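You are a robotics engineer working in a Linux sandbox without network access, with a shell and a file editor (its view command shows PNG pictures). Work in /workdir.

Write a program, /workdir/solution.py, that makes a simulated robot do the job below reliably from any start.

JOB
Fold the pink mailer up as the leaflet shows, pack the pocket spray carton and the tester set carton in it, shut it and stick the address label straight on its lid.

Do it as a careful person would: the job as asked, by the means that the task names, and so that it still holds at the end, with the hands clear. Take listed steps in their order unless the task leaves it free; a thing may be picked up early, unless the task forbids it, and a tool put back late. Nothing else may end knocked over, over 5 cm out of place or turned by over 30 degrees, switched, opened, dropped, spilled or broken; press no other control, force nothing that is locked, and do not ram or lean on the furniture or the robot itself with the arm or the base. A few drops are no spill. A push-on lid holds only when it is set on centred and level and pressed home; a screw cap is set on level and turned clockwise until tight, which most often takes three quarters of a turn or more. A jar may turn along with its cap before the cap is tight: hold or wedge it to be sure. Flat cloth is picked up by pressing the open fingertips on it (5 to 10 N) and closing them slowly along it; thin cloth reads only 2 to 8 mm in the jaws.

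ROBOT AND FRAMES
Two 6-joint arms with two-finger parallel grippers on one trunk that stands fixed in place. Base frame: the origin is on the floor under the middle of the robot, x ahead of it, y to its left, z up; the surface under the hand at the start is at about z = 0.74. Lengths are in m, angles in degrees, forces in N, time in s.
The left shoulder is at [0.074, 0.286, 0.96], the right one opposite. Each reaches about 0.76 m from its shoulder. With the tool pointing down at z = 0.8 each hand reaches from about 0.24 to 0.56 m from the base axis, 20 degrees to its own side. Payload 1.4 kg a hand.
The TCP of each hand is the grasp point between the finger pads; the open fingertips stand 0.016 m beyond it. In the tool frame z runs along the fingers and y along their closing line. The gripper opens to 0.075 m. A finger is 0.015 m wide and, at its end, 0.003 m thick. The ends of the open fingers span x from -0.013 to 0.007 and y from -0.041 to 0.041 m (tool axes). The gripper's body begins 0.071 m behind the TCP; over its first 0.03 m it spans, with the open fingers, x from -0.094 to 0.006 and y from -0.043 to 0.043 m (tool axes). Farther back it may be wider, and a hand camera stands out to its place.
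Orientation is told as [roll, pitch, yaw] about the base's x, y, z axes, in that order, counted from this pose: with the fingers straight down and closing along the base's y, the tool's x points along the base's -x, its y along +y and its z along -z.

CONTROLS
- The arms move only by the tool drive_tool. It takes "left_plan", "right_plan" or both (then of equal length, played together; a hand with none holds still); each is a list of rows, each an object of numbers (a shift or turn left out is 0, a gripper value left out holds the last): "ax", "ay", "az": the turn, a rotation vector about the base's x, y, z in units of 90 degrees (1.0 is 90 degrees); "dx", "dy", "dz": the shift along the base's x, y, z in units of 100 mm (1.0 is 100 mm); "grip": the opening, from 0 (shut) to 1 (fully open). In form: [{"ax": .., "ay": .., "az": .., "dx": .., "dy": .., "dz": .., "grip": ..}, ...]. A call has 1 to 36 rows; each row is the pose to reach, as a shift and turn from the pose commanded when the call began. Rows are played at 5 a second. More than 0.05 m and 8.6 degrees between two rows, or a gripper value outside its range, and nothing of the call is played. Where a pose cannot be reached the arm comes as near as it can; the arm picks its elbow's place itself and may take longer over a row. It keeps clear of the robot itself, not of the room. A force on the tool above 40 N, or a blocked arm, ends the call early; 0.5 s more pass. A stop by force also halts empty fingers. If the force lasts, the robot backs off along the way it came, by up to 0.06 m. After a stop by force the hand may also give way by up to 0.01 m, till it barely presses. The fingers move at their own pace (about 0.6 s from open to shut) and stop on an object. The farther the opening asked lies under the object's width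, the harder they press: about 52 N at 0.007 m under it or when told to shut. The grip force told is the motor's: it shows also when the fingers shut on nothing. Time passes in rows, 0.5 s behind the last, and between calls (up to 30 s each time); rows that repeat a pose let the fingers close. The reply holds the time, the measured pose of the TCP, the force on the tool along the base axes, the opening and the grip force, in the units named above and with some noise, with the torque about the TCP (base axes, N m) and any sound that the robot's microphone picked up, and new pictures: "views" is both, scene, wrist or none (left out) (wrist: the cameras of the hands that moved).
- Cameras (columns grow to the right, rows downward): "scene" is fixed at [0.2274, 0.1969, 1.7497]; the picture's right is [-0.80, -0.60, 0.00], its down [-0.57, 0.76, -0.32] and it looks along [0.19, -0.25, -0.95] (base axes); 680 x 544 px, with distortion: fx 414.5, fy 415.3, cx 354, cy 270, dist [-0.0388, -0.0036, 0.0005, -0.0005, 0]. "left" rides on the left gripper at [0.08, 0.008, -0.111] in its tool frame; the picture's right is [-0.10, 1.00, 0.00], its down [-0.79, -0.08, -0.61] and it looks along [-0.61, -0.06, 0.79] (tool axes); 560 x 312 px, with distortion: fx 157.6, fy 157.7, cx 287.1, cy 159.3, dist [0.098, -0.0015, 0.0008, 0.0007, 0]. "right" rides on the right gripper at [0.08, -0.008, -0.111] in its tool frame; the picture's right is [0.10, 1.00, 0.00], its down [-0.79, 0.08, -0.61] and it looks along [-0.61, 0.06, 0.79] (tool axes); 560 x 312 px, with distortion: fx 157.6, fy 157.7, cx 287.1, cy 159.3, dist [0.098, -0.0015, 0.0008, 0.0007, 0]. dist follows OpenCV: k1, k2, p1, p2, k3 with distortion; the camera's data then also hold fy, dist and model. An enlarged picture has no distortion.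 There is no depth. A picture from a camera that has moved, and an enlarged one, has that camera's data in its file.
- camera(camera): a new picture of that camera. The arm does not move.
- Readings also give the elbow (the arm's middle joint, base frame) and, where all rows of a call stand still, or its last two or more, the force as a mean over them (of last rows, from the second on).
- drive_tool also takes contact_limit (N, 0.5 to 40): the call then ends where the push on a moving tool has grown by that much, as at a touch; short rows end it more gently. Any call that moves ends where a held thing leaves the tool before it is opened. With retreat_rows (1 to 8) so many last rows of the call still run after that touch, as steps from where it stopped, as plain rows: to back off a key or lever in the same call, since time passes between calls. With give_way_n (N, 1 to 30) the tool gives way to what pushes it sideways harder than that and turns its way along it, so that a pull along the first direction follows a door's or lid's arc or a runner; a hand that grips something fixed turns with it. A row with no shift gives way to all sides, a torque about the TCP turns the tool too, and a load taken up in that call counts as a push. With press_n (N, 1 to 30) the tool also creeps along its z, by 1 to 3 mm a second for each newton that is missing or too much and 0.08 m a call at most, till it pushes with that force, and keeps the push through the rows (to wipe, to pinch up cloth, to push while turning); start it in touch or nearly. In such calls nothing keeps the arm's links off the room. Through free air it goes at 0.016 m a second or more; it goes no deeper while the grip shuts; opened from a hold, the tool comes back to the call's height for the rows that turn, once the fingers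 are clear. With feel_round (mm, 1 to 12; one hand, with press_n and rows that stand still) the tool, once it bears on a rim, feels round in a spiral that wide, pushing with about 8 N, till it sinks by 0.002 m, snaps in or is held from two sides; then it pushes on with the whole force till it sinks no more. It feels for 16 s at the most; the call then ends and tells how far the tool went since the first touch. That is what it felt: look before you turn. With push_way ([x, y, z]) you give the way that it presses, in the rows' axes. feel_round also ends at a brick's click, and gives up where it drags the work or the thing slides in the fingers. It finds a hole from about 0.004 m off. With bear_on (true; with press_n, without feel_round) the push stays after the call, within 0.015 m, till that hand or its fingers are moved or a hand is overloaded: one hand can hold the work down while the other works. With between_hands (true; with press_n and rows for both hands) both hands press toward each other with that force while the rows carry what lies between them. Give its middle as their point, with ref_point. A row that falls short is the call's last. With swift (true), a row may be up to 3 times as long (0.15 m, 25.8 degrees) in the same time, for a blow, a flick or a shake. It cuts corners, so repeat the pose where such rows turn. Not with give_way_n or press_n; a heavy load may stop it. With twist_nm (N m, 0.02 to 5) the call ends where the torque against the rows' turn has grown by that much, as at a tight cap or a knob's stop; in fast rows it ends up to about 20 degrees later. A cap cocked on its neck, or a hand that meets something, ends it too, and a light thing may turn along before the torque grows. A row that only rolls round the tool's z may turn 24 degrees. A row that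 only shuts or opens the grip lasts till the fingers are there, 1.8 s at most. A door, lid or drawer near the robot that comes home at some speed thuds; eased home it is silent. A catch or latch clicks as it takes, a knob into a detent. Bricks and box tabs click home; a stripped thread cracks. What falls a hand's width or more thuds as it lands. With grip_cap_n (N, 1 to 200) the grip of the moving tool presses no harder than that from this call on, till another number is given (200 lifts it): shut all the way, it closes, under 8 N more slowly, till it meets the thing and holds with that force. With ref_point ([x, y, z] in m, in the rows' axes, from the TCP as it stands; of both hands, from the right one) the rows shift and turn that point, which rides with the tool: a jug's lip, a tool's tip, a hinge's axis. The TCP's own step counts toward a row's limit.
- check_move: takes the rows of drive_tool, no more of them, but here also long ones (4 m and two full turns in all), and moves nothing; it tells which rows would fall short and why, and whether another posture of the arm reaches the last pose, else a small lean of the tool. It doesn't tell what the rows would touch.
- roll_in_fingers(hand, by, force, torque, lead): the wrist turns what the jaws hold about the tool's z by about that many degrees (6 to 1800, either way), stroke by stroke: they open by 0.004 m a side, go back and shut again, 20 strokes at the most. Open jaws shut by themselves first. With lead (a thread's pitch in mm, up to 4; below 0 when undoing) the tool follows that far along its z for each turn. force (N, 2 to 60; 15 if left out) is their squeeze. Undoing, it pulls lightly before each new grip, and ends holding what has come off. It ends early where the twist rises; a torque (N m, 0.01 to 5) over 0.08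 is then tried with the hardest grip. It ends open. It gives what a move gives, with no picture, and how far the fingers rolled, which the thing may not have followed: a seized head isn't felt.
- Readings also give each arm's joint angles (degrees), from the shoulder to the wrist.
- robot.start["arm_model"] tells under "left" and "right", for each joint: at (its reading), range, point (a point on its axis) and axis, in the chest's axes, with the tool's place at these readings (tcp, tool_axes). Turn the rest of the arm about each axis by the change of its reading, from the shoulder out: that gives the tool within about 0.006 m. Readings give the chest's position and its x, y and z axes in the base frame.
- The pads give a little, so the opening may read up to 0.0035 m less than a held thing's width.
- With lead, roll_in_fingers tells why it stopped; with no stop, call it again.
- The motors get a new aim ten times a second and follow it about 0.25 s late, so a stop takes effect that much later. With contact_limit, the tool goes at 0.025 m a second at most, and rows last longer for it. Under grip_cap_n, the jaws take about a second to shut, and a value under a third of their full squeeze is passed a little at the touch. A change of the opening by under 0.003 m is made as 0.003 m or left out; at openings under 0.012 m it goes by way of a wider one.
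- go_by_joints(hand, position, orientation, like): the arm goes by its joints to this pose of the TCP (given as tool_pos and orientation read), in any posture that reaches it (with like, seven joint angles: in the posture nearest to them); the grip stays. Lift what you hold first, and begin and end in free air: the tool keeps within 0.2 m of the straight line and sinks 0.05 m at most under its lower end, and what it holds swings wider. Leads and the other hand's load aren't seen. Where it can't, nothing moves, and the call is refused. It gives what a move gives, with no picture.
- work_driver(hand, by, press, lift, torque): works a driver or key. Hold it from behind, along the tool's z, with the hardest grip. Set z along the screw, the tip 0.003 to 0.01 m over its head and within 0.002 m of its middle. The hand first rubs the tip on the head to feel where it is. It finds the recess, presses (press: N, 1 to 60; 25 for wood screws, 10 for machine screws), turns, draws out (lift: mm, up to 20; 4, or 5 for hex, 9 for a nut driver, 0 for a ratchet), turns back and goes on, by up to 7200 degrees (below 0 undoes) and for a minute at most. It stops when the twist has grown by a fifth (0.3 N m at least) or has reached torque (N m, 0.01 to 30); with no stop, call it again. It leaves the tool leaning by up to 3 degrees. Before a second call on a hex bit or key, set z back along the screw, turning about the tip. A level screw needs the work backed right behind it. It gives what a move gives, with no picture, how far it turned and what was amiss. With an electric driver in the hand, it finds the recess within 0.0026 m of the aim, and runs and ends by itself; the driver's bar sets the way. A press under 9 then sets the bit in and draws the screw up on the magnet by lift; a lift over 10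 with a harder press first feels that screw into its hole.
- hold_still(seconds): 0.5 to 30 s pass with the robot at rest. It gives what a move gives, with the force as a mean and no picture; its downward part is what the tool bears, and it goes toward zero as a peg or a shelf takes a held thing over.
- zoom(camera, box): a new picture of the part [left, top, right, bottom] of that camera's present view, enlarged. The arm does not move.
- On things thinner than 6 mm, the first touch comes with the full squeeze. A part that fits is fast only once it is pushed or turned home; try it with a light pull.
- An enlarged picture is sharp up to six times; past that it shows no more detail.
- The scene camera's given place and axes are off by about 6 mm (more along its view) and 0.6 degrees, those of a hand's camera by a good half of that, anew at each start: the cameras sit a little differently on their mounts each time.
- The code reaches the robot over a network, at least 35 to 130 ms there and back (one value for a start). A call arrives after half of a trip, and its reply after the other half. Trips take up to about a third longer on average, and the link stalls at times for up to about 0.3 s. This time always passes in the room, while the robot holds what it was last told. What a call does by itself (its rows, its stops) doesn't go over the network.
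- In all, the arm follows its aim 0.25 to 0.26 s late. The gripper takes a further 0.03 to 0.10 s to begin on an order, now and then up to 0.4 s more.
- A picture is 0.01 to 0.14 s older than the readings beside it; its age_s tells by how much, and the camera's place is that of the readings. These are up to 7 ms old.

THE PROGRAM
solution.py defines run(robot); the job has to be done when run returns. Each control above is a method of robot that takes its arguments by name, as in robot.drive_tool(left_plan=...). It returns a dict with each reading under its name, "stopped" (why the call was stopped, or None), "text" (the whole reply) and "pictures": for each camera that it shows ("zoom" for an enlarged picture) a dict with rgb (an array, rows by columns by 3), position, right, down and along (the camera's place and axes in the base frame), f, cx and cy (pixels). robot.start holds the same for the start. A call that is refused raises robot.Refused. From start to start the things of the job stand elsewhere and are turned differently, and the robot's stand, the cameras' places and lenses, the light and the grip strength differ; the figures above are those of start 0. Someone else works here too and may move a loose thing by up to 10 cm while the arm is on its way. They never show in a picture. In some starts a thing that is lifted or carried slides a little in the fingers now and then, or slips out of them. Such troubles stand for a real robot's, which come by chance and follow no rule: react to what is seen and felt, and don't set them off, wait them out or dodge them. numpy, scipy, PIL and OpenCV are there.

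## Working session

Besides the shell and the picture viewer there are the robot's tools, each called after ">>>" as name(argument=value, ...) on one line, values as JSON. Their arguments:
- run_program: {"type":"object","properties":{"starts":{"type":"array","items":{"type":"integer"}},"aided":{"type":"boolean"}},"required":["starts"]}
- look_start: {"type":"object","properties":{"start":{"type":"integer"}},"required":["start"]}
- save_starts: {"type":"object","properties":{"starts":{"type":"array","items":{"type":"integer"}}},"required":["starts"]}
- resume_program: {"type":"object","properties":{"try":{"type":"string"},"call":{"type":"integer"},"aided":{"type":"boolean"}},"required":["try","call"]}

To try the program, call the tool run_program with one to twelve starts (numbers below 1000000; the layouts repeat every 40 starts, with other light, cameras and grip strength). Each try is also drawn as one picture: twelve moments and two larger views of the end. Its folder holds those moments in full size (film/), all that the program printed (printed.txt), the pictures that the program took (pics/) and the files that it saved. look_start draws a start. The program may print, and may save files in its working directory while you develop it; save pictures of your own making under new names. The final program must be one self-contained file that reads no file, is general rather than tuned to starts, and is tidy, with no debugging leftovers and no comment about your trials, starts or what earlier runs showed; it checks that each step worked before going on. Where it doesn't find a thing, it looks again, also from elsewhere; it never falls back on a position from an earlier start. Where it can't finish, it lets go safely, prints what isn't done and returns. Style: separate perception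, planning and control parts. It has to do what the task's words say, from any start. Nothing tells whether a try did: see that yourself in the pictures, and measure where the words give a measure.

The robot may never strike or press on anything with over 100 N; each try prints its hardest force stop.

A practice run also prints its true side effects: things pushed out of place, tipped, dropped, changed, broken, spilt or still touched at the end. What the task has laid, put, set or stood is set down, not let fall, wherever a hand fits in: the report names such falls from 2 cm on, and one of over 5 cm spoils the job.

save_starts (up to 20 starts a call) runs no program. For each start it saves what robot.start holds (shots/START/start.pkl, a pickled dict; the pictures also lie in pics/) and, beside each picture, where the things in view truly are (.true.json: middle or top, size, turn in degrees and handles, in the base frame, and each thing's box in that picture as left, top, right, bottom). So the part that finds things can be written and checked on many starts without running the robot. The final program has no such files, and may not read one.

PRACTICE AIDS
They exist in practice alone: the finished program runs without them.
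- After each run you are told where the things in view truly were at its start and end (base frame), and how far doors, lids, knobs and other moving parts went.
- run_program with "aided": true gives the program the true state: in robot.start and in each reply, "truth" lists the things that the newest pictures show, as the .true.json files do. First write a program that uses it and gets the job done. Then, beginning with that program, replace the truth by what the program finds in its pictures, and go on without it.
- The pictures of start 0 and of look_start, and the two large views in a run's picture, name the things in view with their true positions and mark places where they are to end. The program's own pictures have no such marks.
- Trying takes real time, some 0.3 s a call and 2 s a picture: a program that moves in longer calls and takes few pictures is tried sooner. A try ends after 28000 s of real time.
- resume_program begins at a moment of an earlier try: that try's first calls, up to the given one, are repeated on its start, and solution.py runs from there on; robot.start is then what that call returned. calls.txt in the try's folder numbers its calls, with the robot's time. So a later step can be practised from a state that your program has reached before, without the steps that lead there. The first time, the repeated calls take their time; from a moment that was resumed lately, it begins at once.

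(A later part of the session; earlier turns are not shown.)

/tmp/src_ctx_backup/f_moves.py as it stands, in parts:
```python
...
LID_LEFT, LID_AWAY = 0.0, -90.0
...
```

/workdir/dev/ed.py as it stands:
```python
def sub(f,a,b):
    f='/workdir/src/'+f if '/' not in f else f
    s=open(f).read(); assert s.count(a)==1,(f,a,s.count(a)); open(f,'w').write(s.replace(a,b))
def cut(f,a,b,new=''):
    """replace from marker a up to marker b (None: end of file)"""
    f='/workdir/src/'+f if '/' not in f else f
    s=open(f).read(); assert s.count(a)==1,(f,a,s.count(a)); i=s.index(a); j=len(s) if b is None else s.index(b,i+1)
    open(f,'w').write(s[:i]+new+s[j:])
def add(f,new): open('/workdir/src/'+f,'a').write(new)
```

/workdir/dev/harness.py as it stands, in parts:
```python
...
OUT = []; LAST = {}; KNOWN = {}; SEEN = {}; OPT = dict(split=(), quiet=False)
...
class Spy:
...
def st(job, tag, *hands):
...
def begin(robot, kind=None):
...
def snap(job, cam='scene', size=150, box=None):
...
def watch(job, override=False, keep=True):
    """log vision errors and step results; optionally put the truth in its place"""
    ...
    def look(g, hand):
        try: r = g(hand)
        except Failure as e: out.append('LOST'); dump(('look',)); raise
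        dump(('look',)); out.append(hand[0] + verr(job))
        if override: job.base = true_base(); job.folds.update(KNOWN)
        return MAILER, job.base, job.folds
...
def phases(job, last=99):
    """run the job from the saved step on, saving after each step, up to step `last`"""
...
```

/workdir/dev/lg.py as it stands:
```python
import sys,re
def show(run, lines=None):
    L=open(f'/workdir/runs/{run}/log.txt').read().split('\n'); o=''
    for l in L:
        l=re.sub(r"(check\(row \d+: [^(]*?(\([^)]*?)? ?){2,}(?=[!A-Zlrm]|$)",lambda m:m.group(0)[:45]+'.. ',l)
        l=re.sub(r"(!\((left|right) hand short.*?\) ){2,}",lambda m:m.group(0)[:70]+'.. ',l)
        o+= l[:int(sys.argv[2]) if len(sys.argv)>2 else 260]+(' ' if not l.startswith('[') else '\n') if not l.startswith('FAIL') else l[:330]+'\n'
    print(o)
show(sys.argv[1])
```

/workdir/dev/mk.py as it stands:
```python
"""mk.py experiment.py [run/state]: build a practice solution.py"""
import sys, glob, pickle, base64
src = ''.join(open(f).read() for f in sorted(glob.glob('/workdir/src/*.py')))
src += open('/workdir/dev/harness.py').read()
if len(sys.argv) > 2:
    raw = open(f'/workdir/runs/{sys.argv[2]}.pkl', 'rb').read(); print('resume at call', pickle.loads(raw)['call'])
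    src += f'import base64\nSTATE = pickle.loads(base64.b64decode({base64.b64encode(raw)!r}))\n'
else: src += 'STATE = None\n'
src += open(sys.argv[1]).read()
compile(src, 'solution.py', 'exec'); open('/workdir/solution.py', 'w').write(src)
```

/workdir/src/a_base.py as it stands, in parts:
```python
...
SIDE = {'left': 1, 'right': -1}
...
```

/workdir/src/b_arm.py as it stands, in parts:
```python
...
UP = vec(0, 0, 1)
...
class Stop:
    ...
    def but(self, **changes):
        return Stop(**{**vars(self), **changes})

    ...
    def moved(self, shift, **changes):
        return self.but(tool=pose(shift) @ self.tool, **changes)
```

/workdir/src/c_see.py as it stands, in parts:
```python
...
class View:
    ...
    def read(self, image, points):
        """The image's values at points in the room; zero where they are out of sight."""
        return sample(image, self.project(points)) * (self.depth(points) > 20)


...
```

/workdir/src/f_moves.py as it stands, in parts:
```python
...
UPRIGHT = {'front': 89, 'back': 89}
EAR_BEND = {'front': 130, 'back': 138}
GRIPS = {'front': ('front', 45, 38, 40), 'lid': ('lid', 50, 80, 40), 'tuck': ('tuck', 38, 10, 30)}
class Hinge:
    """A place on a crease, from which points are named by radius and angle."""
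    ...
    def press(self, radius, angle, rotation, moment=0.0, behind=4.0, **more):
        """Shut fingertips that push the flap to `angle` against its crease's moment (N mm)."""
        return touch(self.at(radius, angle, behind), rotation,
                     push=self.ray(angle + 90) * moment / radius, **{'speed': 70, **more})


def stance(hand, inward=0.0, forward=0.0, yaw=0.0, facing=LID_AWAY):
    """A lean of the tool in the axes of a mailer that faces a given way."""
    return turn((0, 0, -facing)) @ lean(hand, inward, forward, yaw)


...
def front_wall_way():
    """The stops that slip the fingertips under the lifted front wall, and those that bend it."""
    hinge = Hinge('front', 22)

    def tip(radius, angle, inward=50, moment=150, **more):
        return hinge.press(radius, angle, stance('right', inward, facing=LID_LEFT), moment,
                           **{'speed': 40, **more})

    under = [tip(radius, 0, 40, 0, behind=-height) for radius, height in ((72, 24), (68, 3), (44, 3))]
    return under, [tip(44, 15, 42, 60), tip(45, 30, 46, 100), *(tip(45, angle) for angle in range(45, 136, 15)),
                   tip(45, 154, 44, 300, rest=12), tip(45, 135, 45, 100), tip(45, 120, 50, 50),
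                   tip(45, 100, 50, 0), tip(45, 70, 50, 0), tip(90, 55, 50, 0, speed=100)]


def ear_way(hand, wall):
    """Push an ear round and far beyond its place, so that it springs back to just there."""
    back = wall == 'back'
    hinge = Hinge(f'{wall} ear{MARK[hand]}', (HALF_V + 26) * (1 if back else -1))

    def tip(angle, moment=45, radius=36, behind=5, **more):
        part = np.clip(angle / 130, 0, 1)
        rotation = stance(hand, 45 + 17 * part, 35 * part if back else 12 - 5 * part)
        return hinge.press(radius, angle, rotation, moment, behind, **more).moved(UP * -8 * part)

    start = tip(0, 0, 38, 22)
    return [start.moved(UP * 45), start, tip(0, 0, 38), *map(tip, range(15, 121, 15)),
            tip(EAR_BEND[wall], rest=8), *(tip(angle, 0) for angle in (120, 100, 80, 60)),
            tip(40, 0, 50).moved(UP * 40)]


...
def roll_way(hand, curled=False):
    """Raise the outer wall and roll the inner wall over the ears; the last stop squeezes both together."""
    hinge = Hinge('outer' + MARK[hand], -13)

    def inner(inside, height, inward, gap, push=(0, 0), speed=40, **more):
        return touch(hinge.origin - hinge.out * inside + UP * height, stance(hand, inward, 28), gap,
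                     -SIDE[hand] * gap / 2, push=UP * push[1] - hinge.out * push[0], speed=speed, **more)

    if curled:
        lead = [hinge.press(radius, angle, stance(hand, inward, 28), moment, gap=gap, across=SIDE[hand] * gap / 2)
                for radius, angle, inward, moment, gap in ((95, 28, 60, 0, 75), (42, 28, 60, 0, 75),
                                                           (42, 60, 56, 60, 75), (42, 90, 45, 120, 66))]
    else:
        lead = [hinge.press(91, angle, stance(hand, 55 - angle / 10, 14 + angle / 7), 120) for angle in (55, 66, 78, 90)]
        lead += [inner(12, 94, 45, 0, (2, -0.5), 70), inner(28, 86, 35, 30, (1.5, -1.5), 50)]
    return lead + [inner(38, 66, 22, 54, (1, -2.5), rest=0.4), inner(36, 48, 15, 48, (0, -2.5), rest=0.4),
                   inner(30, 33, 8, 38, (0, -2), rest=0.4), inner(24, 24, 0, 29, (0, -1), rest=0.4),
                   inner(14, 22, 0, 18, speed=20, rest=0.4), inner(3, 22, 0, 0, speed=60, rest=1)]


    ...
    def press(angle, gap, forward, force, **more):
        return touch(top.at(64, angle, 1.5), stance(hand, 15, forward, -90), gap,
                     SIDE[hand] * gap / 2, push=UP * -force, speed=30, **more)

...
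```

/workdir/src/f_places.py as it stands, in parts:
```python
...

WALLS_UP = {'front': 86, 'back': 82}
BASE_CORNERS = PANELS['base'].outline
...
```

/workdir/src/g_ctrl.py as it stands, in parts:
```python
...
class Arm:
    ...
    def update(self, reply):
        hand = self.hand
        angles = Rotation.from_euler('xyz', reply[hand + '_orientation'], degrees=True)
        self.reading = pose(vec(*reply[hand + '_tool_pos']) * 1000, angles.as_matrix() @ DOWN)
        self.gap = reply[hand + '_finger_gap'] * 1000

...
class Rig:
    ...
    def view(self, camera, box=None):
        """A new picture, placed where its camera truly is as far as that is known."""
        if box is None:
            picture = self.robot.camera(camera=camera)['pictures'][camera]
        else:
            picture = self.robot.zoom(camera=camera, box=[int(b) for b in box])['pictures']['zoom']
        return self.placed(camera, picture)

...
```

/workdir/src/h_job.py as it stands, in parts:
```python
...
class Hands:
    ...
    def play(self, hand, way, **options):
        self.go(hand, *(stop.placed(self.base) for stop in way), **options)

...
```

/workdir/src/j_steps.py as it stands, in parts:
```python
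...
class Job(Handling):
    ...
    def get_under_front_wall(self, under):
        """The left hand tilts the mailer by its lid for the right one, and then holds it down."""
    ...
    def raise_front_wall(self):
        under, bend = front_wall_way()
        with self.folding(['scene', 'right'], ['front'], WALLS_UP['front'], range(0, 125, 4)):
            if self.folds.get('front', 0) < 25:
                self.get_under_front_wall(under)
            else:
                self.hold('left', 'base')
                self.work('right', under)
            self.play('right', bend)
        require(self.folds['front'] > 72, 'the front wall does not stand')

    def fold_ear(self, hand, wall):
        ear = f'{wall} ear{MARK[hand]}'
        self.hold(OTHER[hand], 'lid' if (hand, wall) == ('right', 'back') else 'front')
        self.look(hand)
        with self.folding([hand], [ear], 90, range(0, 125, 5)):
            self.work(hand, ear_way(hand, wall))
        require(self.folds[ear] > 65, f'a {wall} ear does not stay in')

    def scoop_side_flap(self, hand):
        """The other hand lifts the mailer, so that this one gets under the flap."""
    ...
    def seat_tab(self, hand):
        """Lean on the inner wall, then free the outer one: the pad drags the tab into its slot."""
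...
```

```bash
cd /workdir && cat > /tmp/e.py <<'EOF'
exec(open('/workdir/dev/ed.py').read())
cut('f_moves.py', "    if curled:\n", "    return lead + [inner(38", '''    def raising(radius, angle, gap, moment=120):
        return hinge.press(radius, angle, stance(hand, 55 - angle / 10, 14 + angle / 7), moment,
                           gap=gap, across=-SIDE[hand] * gap / 2)

    if curled:
        lead = [hinge.press(radius, angle, stance(hand, inward, 28), moment, gap=gap, across=SIDE[hand] * gap / 2)
                for radius, angle, inward, moment, gap in ((95, 28, 60, 0, 75), (42, 28, 60, 0, 75),
                                                           (42, 60, 56, 60, 75), (42, 90, 45, 120, 66))]
    else:
        lead = [raising(91, 55, 15), raising(91, 66, 35), raising(91, 78, 50), raising(91, 90, 50),
                inner(12, 93, 45, 50, (2, -0.5), 70), inner(28, 84, 35, 52, (1.5, -1.5), 50)]
''')
sub('f_moves.py', "{'front': 130, 'back': 138}", "{'front': 133, 'back': 142}")
EOF
python /tmp/e.py; cat > dev/x2.py <<'EOF'
def run(robot):
    job = begin(robot); watch(job); OPT['stop'] = True; hand = 'right'
    if job.done == 6:
        for w in ('front', 'back'): job.fold_ear(hand, w)
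    job.look(hand); print(OUT); job.scoop_side_flap(hand); job.rig.view('left'); st(job, 'scooped', hand, 'left')
    for k, s in enumerate(roll_way(hand)):
        job.play(hand, [s])
        if k > 2: job.rig.view('left'); st(job, f'r{k}', hand)
    if job.rig[hand].gap > 3: job.seat_tab(hand); st(job, 'seated', hand)
EOF
python dev/mk.py dev/x2.py 092_start6/s6
```

```text
resume at call 216
```

>>> resume_program(try="092_start6", call=216, aided=true)

```text
start 6: the program ran to its end; ended at 517 s after 96 calls; force stops 0; side effects: order box lid is still touched; order box flap is still touched; order box right inner is still touched; picture: runs/097_start6/film.png
truly, at the start (base frame, m): pink mailer middle [0.34, 0.003, 0.741], turned -76.0 degrees; pocket spray carton middle [0.274, 0.252, 0.749], turned 51.0 degrees; pink mailer inside top [0.344, 0.004, 0.743], turned -76.0 degrees; tester set carton middle [0.448, 0.224, 0.748], turned 4.0 degrees; address label middle [0.449, -0.347, 0.815], turned -73.0 degrees; pink mailer left wall top middle [0.305, 0.147, 0.741], turned to 0.0 degrees (shut 90.0, open 0.0); pink mailer left inner wall middle [0.297, 0.177, 0.741], turned to 0.0 degrees (shut 90.0, open 0.0); pink mailer left outer wall middle [0.312, 0.116, 0.741], turned to -0.0 degrees (shut 90.0, open 0.0); pink mailer left front ear middle [0.238, 0.087, 0.741], turned to -0.0 degrees (shut 90.0, open 0.0); pink mailer left back ear middle [0.391, 0.125, 0.741], turned to 0.0 degrees (shut 90.0, open 0.0); pink mailer right front ear middle [0.289, -0.12, 0.741], turned to 0.0 degrees (shut 90.0, open 0.0); pink mailer front wall middle [0.263, -0.017, 0.741], turned to 0.0 degrees (shut 90.0, open 0.0); pink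 mailer left lid wing middle [0.472, 0.137, 0.741], turned to 0.0 degrees (shut 90.0, open 0.0); pink mailer right outer wall middle [0.368, -0.111, 0.741], turned to 0.0 degrees (shut 90.0, open 0.0); pink mailer back wall middle [0.419, 0.022, 0.741], turned to -0.0 degrees (shut 90.0, open 0.0); pink mailer right wall top middle [0.376, -0.142, 0.741], turned to -0.0 degrees (shut 90.0, open 0.0)
truly, at the end (base frame, m): pink mailer middle [0.387, 0.095, 0.741], turned -91.0 degrees; pocket spray carton middle [0.265, 0.279, 0.749], turned -1.0 degrees; pink mailer inside top [0.391, 0.095, 0.743], turned -91.0 degrees; tester set carton middle [0.578, 0.274, 0.748], turned 0.0 degrees; address label middle [0.449, -0.347, 0.815], turned -73.0 degrees; pink mailer right inner wall middle [0.385, 0.011, 0.804], turned to 66.0 degrees (shut 90.0, open 0.0); pink mailer right front ear middle [0.352, 0.011, 0.772], turned to 88.3 degrees (shut 90.0, open 0.0); pink mailer left lid wing middle [0.449, 0.193, 0.85], turned to 0.0 degrees (shut 90.0, open 0.0); pink mailer right wall top middle [0.385, -0.017, 0.796], turned to 40.2 degrees (shut 90.0, open 0.0); pink mailer tuck flap middle [0.448, 0.094, 0.925], turned to 0.5 degrees (shut 90.0, open 0.0); pink mailer lid middle [0.447, 0.094, 0.849], turned to 6.1 degrees (shut 90.0, open 0.0); pink mailer right outer wall middle [0.385, -0.005, 0.768], turned to 63.0 degrees (shut 90.0, open 0.0); pink mailer front wall middle [0.331, 0.097, 0.77], turned to 81.0 degrees (shut 90.0, open 0.0); pink mailer right lid wing middle [0.445, -0.004, 0.85], turned to 0.2 degrees (shut 90.0, open 0.0); pink mailer left back ear middle [0.444, 0.201, 0.769], turned to -0.9 degrees (shut 90.0, open 0.0); pink mailer back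 wall middle [0.442, 0.094, 0.77], turned to 82.9 degrees (shut 90.0, open 0.0)
truly, parts that move: pink mailer left wall top turns from 90 (shut) to 0 (open) degrees: 0 at the start, 0 to 0 on the way, 0 at the end; pink mailer left inner wall turns from 90 (shut) to 0 (open) degrees: 0 at the start, 0 to 0 on the way, 0 at the end; pink mailer left outer wall turns from 90 (shut) to 0 (open) degrees: -0 at the start, -0 to 0.1 on the way, 0.1 at the end; pink mailer left front ear turns from 90 (shut) to 0 (open) degrees: -0 at the start, -0.7 to -0 on the way, -0.7 at the end; pink mailer left back ear turns from 90 (shut) to 0 (open) degrees: 0 at the start, -1 to 0 on the way, -0.9 at the end; pink mailer right front ear turns from 90 (shut) to 0 (open) degrees: 0 at the start, -0.7 to 149 on the way, 88.3 at the end; pink mailer front wall turns from 90 (shut) to 0 (open) degrees: 0 at the start, 0 to 90.6 on the way, 81 at the end; pink mailer left lid wing turns from 90 (shut) to 0 (open) degrees: 0 at the start, 0 to 0 on the way, 0 at the end
['r<-5,-2,0 F82/90>', 'm<-5,-1,0 F80/91 fe+80/88>', 'l<-3,-3,-0 fe+80/88>', 'r<-5,-2,-0 fe+80/88>', 'm<-5,-2,-0 fe+80/88 be+90/87>', 'r<-5,-2,-0 fe+80/88>']
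scooped: r[158 -14 64] lag[-4 1 1] F[-3 1 -1] g0 l[-48 54 137] lag[4 -1 2] F[1 -1 -5] g2 box[1 1 1]y0 B=88 be+=87 F=82 fe+=88 i+=6 L=2 o+=41 t+=6
r3: r[106 -16 75] lag[3 3 -1] F[-1 1 0] g50 box[1 1 1]y0 be+=90 F=78 fe+=90 o+=90
r4: r[94 -14 76] lag[-1 1 0] F[-4 1 -2] g50 box[1 1 1]y0 i+=13 t+=20
r5: r[84 -14 69] lag[-3 1 1] F[-4 2 -4] g53 box[1 1 1]y0 fe+=92 t+=47
r6: r[75 -15 56] lag[-1 2 1] F[-2 1 -3] g53 box[1 1 1]y0 fe+=96 i+=24 t+=71
r7: r[73 -14 42] lag[1 1 1] F[0 0 -2] g48 box[1 1 0]y0 i+=49 t+=74
r8: r[74 -15 31] lag[2 2 0] F[0 0 -2] g38 box[1 1 0]y0 fe+=90 i+=69 o+=89 t+=72
r9: r[79 -15 25] lag[-1 2 -1] F[-1 1 -2] g28 box[1 1 0]y0 i+=86 t+=71
r10: r[84 -14 24] lag[-2 1 -1] F[0 0 -1] g18 box[1 1 0]y0 F=80 fe+=92 i+=99 o+=90 t+=68
r11: r[89 -15 24] lag[-5 2 -1] F[0 0 -1] g7 box[1 2 0]y-1 fe+=90 i+=111
seated: r[88 -48 77] lag[-2 2 5] F[0 0 2] g24 box[3 -10 0]y0 B=83 fe+=88 i+=66 L=6 o+=63 t+=40
```

```bash
cd /workdir && cat > dev/x2.py <<'EOF'
def run(robot):
    job = begin(robot); watch(job); hand = 'right'
    under, bend = front_wall_way(); job.get_under_front_wall(under)
    hinge = Hinge('front', 22)
    def tip(radius, angle, inward=50, moment=150, **more): return hinge.press(radius, angle, stance('right', inward, facing=LID_LEFT), moment, **{'speed': 40, **more})
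    k = [i for i, s in enumerate(bend) if s.rest][0]
    job.play(hand, bend[:k + 1]); st(job, 'in', hand); job.play(hand, bend[k + 1:-1]); st(job, '12s')
    job.play(hand, bend[k - 3:k + 1] + [bend[k]] * 3); st(job, 'in', hand); job.play(hand, bend[k + 1:-1]); st(job, '60s')
    job.play(hand, bend[k - 3:k + 1] + [tip(50, 154, 40, 300).but(push=(0, 3, -15), rest=12)]); st(job, 'in', hand); snap(job, 'left'); job.play(hand, bend[k + 1:-1]); st(job, 'hard')
    job.rig.robot.hold_still(seconds=30); st(job, 'later'); job.rig.robot.hold_still(seconds=30); st(job, 'later'); print(KNOWN)
EOF
python dev/mk.py dev/x2.py 092_start6/s4
```

```text
resume at call 167
```

>>> resume_program(try="092_start6", call=167, aided=true)

```text
start 6: the program ran to its end; ended at 505 s after 57 calls; force stops 0; side effects: order box is still touched; picture: runs/098_start6/film.png
truly, at the start (base frame, m): pink mailer middle [0.34, 0.003, 0.741], turned -76.0 degrees; pocket spray carton middle [0.274, 0.252, 0.749], turned 51.0 degrees; pink mailer inside top [0.344, 0.004, 0.743], turned -76.0 degrees; tester set carton middle [0.448, 0.224, 0.748], turned 4.0 degrees; address label middle [0.449, -0.347, 0.815], turned -73.0 degrees; pink mailer left wall top middle [0.305, 0.147, 0.741], turned to 0.0 degrees (shut 90.0, open 0.0); pink mailer left inner wall middle [0.297, 0.177, 0.741], turned to 0.0 degrees (shut 90.0, open 0.0); pink mailer left outer wall middle [0.312, 0.116, 0.741], turned to -0.0 degrees (shut 90.0, open 0.0); pink mailer left front ear middle [0.238, 0.087, 0.741], turned to -0.0 degrees (shut 90.0, open 0.0); pink mailer left back ear middle [0.391, 0.125, 0.741], turned to 0.0 degrees (shut 90.0, open 0.0); pink mailer right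 front ear middle [0.289, -0.12, 0.741], turned to 0.0 degrees (shut 90.0, open 0.0); pink mailer front wall middle [0.263, -0.017, 0.741], turned to 0.0 degrees (shut 90.0, open 0.0); pink mailer left lid wing middle [0.472, 0.137, 0.741], turned to 0.0 degrees (shut 90.0, open 0.0); pink mailer right outer wall middle [0.368, -0.111, 0.741], turned to 0.0 degrees (shut 90.0, open 0.0); pink mailer back wall middle [0.419, 0.022, 0.741], turned to -0.0 degrees (shut 90.0, open 0.0); pink mailer right wall top middle [0.376, -0.142, 0.741], turned to -0.0 degrees (shut 90.0, open 0.0)
truly, at the end (base frame, m): pink mailer middle [0.417, -0.016, 0.741], turned -2.0 degrees; pocket spray carton middle [0.265, 0.279, 0.749], turned -1.0 degrees; pink mailer inside top [0.417, -0.012, 0.742], turned -2.0 degrees; tester set carton middle [0.578, 0.274, 0.748], turned 0.0 degrees; address label middle [0.449, -0.347, 0.815], turned -73.0 degrees; pink mailer front wall middle [0.415, -0.064, 0.77], turned to 96.9 degrees (shut 90.0, open 0.0); pink mailer back wall middle [0.419, 0.043, 0.769], turned to 73.1 degrees (shut 90.0, open 0.0); pink mailer right front ear middle [0.514, -0.084, 0.771], turned to -44.4 degrees (shut 90.0, open 0.0); pink mailer left back ear middle [0.313, 0.047, 0.768], turned to -0.8 degrees (shut 90.0, open 0.0); pink mailer left outer wall middle [0.3, -0.012, 0.741], turned to 0.0 degrees (shut 90.0, open 0.0); pink mailer lid middle [0.42, 0.066, 0.845], turned to 0.5 degrees (shut 90.0, open 0.0); pink mailer left front ear middle [0.314, -0.076, 0.771], turned to -44.4 degrees (shut 90.0, open 0.0); pink mailer right back ear middle [0.526, 0.039, 0.768], turned to -0.9 degrees (shut 90.0, open 0.0); pink mailer right outer wall middle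 [0.533, -0.021, 0.741], turned to 0.0 degrees (shut 90.0, open 0.0); pink mailer left wall top middle [0.268, -0.011, 0.741], turned to -0.0 degrees (shut 90.0, open 0.0); pink mailer left lid wing middle [0.321, 0.07, 0.846], turned to 0.0 degrees (shut 90.0, open 0.0)
truly, parts that move: pink mailer left wall top turns from 90 (shut) to 0 (open) degrees: 0 at the start, -0.1 to 0 on the way, -0 at the end; pink mailer left inner wall turns from 90 (shut) to 0 (open) degrees: 0 at the start, 0 to 0.1 on the way, 0.1 at the end; pink mailer left outer wall turns from 90 (shut) to 0 (open) degrees: -0 at the start, -0 to 0.2 on the way, 0 at the end; pink mailer left front ear turns from 90 (shut) to 0 (open) degrees: -0 at the start, -78.1 to 0.6 on the way, -44.4 at the end; pink mailer left back ear turns from 90 (shut) to 0 (open) degrees: 0 at the start, -7.4 to 0.4 on the way, -0.8 at the end; pink mailer right front ear turns from 90 (shut) to 0 (open) degrees: 0 at the start, -78.1 to 0.2 on the way, -44.4 at the end; pink mailer front wall turns from 90 (shut) to 0 (open) degrees: 0 at the start, 0 to 161.9 on the way, 96.9 at the end; pink mailer left lid wing turns from 90 (shut) to 0 (open) degrees: 0 at the start, 0 to 0 on the way, 0 at the end
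in: r[23 -19 30] lag[-1 7 -5] F[0 6 -9] g0 box[-7 4 0]y1 B=73 F=144 fe+=-19 fe-=-19
12s: box[-7 4 0]y1 F=86 fe+=-7 fe-=-7
in: r[23 -13 30] lag[-1 1 -6] F[0 4 -8] g0 box[-7 4 0]y1 F=147 fe+=-28 fe-=-28
60s: box[-7 4 0]y1 F=88 fe+=-13 fe-=-13
in: r[23 -9 22] lag[-1 1 5] F[-1 2 -14] g0 box[-6 5 0]y1 F=162 fe+=-78 fe-=-78
hard: box[-6 5 0]y1 F=97 fe+=-44 fe-=-44
later: box[-6 5 0]y1 
later: box[-6 5 0]y1 
{'front ear-': -44.4, 'front': 96.9, 'outer-': 0.0, 'top-': -0.0, 'wing-': 0.0, 'inner-': 0.1, 'back ear-': -0.8, 'lid': 0.5, 'back': 73.1, 'tuck': 0.5, 'front ear+': -44.4, 'outer+': 0.0, 'top+': 0.4, 'inner+': -0.0, 'back ear+': -0.9, 'wing+': 0.2}
```

```bash
cd /workdir && cat > /tmp/e.py <<'EOF'
exec(open('/workdir/dev/ed.py').read())
sub('f_moves.py', """                   tip(45, 154, 44, 300, rest=12), tip(45, 135, 45, 100), tip(45, 120, 50, 50),
                   tip(45, 100, 50, 0), tip(45, 70, 50, 0), tip(90, 55, 50, 0, speed=100)]""", """                   tip(46, 154, 44, 300, rest=3), tip(47, 130, 45, 80), tip(48, 154, 42, 360, rest=12),
                   tip(46, 135, 45, 100), tip(45, 120, 50, 50), tip(45, 100, 50, 0), tip(45, 70, 50, 0),
                   tip(90, 55, 50, 0, speed=100)]""")
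sub('f_moves.py', "    start = tip(0, 0, 38, 22)\n    return [start.moved(UP * 45), start, tip(0, 0, 38),", "    start = tip(0, 0, 36, 22 if back else 36)\n    return [start.moved(UP * 45), start, tip(0, 0),")
sub('f_moves.py', "{'front': 133, 'back': 142}", "{'front': 138, 'back': 144}")
sub('f_places.py', "WALLS_UP = {'front': 86, 'back': 82}", "FRONT_EARS_SPRUNG = {'front ear+': -15, 'front ear-': -15}\nWALLS_UP = {'front': 88, 'back': 82, **FRONT_EARS_SPRUNG}")
sub('j_steps.py', """            self.play('right', bend)
""", """            self.play('right', bend)
            self.folds.update(FRONT_EARS_SPRUNG)
""")
EOF
python /tmp/e.py; cat > dev/x2.py <<'EOF'
def run(robot):
    job = begin(robot); watch(job); OPT['stop'] = True; OPT['verbose'] = True; hand = 'right'
    phases(job, 8)
    job.look(hand); job.scoop_side_flap(hand); job.rig.view('left'); st(job, 'scooped', hand, 'left')
    for k, s in enumerate(roll_way(hand)):
        job.play(hand, [s])
        job.rig.view('left'); st(job, f'r{k}')
    if job.rig[hand].gap > 3: job.seat_tab(hand); st(job, 'seated', hand)
EOF
python dev/mk.py dev/x2.py 092_start6/s4
```

```text
resume at call 167
```

>>> resume_program(try="092_start6", call=167, aided=true)

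```text
start 6: the program crashed; ended at 377 s after 53 calls; force stops 0; side effects: none; picture: runs/099_start6/film.png
truly, at the start (base frame, m): pink mailer middle [0.34, 0.003, 0.741], turned -76.0 degrees; pocket spray carton middle [0.274, 0.252, 0.749], turned 51.0 degrees; pink mailer inside top [0.344, 0.004, 0.743], turned -76.0 degrees; tester set carton middle [0.448, 0.224, 0.748], turned 4.0 degrees; address label middle [0.449, -0.347, 0.815], turned -73.0 degrees; pink mailer left wall top middle [0.305, 0.147, 0.741], turned to 0.0 degrees (shut 90.0, open 0.0); pink mailer left inner wall middle [0.297, 0.177, 0.741], turned to 0.0 degrees (shut 90.0, open 0.0); pink mailer left outer wall middle [0.312, 0.116, 0.741], turned to -0.0 degrees (shut 90.0, open 0.0); pink mailer left front ear middle [0.238, 0.087, 0.741], turned to -0.0 degrees (shut 90.0, open 0.0); pink mailer left back ear middle [0.391, 0.125, 0.741], turned to 0.0 degrees (shut 90.0, open 0.0); pink mailer right front ear middle [0.289, -0.12, 0.741], turned to 0.0 degrees (shut 90.0, open 0.0); pink mailer front wall middle [0.263, -0.017, 0.741], turned to 0.0 degrees (shut 90.0, open 0.0); pink mailer left lid wing middle [0.472, 0.137, 0.741], turned to 0.0 degrees (shut 90.0, open 0.0); pink mailer right outer wall middle [0.368, -0.111, 0.741], turned to 0.0 degrees (shut 90.0, open 0.0); pink mailer back wall middle [0.419, 0.022, 0.741], turned to -0.0 degrees (shut 90.0, open 0.0); pink mailer right wall top middle [0.376, -0.142, 0.741], turned to -0.0 degrees (shut 90.0, open 0.0)
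truly, at the end (base frame, m): pink mailer middle [0.383, 0.009, 0.741], turned -1.0 degrees; pocket spray carton middle [0.265, 0.279, 0.749], turned -1.0 degrees; pink mailer inside top [0.383, 0.013, 0.742], turned -1.0 degrees; tester set carton middle [0.578, 0.274, 0.748], turned 0.0 degrees; address label middle [0.449, -0.347, 0.815], turned -73.0 degrees; pink mailer tuck flap middle [0.383, 0.023, 0.913], turned to -45.7 degrees (shut 90.0, open 0.0); pink mailer lid middle [0.383, 0.038, 0.844], turned to 28.0 degrees (shut 90.0, open 0.0); pink mailer right lid wing middle [0.482, 0.036, 0.845], turned to 0.2 degrees (shut 90.0, open 0.0); pink mailer left lid wing middle [0.284, 0.039, 0.845], turned to 0.0 degrees (shut 90.0, open 0.0); pink mailer back wall middle [0.384, 0.06, 0.771], turned to 89.2 degrees (shut 90.0, open 0.0); pink mailer right back ear middle [0.49, 0.061, 0.769], turned to -7.4 degrees (shut 90.0, open 0.0); pink mailer front wall middle [0.381, -0.072, 0.742], turned to 0.7 degrees (shut 90.0, open 0.0); pink mailer right front ear middle [0.488, -0.072, 0.742], turned to 1.1 degrees (shut 90.0, open 0.0); pink mailer right outer wall middle [0.499, 0.007, 0.741], turned to 0.0 degrees (shut 90.0, open 0.0); pink mailer left back ear middle [0.277, 0.065, 0.769], turned to -7.5 degrees (shut 90.0, open 0.0); pink mailer right wall top middle [0.531, 0.006, 0.741], turned to 0.4 degrees (shut 90.0, open 0.0)
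truly, parts that move: pink mailer left wall top turns from 90 (shut) to 0 (open) degrees: 0 at the start, -0.1 to 0.1 on the way, 0.1 at the end; pink mailer left inner wall turns from 90 (shut) to 0 (open) degrees: 0 at the start, 0 to 0.1 on the way, 0.1 at the end; pink mailer left outer wall turns from 90 (shut) to 0 (open) degrees: -0 at the start, -0 to 2.1 on the way, 0 at the end; pink mailer left front ear turns from 90 (shut) to 0 (open) degrees: -0 at the start, -0 to 2 on the way, 1.1 at the end; pink mailer left back ear turns from 90 (shut) to 0 (open) degrees: 0 at the start, -19.4 to 0 on the way, -7.5 at the end; pink mailer right front ear turns from 90 (shut) to 0 (open) degrees: 0 at the start, 0 to 1.3 on the way, 1.1 at the end; pink mailer front wall turns from 90 (shut) to 0 (open) degrees: 0 at the start, 0 to 1.1 on the way, 0.7 at the end; pink mailer left lid wing turns from 90 (shut) to 0 (open) degrees: 0 at the start, 0 to 0 on the way, 0 at the end
FAIL raise_front_wall: the front wall does not stand l<0,-0,-0> r<-3,3,-1 B78/88> !!STOP@192(stopped in row 10 (left hand): the arm was blocked; the commanded pose) CLEAR@192(a hand was stopped on its way) m<41,-29,-2 B64/89 F40/1> B=89 be+=-7 be-=-8 L=28 T=-46
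Traceback (most recent call last):
  File "solution.py", line 2700, in run
    job.look(hand); job.scoop_side_flap(hand); job.rig.view('left'); st(job, 'scooped', hand, 'left')
    ~~~~~~~~^^^^^^
  File "solution.py", line 2619, in <lambda>
    def wrap_method(name, f): g = getattr(job, name); setattr(job, name, lambda *a, **k: f(g, *a, **k))
                                                                                         ~^^^^^^^^^^^^
  File "solution.py", line 2629, in look
    try: r = g(hand)
             ~^^^^^^
  File "solution.py", line 2027, in look
    require(self.spot_mailer(views) and self.spot_mailer([self.mailer_view(hand)]),
    ~~~~~~~^^^^^^^^^^^^^^^^^^^^^^^^^^^^^^^^^^^^^^^^^^^^^^^^^^^^^^^^^^^^^^^^^^^^^^^^
  File "solution.py", line 30, in require
    raise Failure(complaint)
<run_path>.Failure: the mailer is not where it was
```

```bash
cd /workdir; wc -l src/*.py; cat dev/x2.py; cat dev/x1.py; ls runs | tail -5; python dev/lg.py 099_start6 200 | tail -30
```

```text
   193 src/a_base.py
   155 src/b_arm.py
   514 src/c_see.py
   116 src/e_plan.py
   352 src/f_moves.py
   248 src/f_places.py
   230 src/g_ctrl.py
   105 src/h_job.py
   187 src/i_eyes.py
   382 src/j_steps.py
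    14 src/k_run.py
  2496 total
def run(robot):
    job = begin(robot); watch(job); OPT['stop'] = True; OPT['verbose'] = True; hand = 'right'
    phases(job, 8)
    job.look(hand); job.scoop_side_flap(hand); job.rig.view('left'); st(job, 'scooped', hand, 'left')
    for k, s in enumerate(roll_way(hand)):
        job.play(hand, [s])
        job.rig.view('left'); st(job, f'r{k}')
    if job.rig[hand].gap > 3: job.seat_tab(hand); st(job, 'seated', hand)
def run(robot):
    job = begin(robot); watch(job); phases(job); snap(job, size=110)
    if 'address label' in SEEN: log(str(SEEN['address label']))
095_start6
096_start6
097_start6
098_start6
099_start6
FAIL raise_front_wall: the front wall does not stand l<0,-0,-0> r<-3,3,-1 B78/88> !!STOP@192(stopped in row 10 (left hand): the arm was blocked; the commanded pose) CLEAR@192(a hand was stopped on its way) m<41,-29,-2 B64/89 F40/1> B=89 be+=-7 be-=-8 L=28 T=-46
 
```

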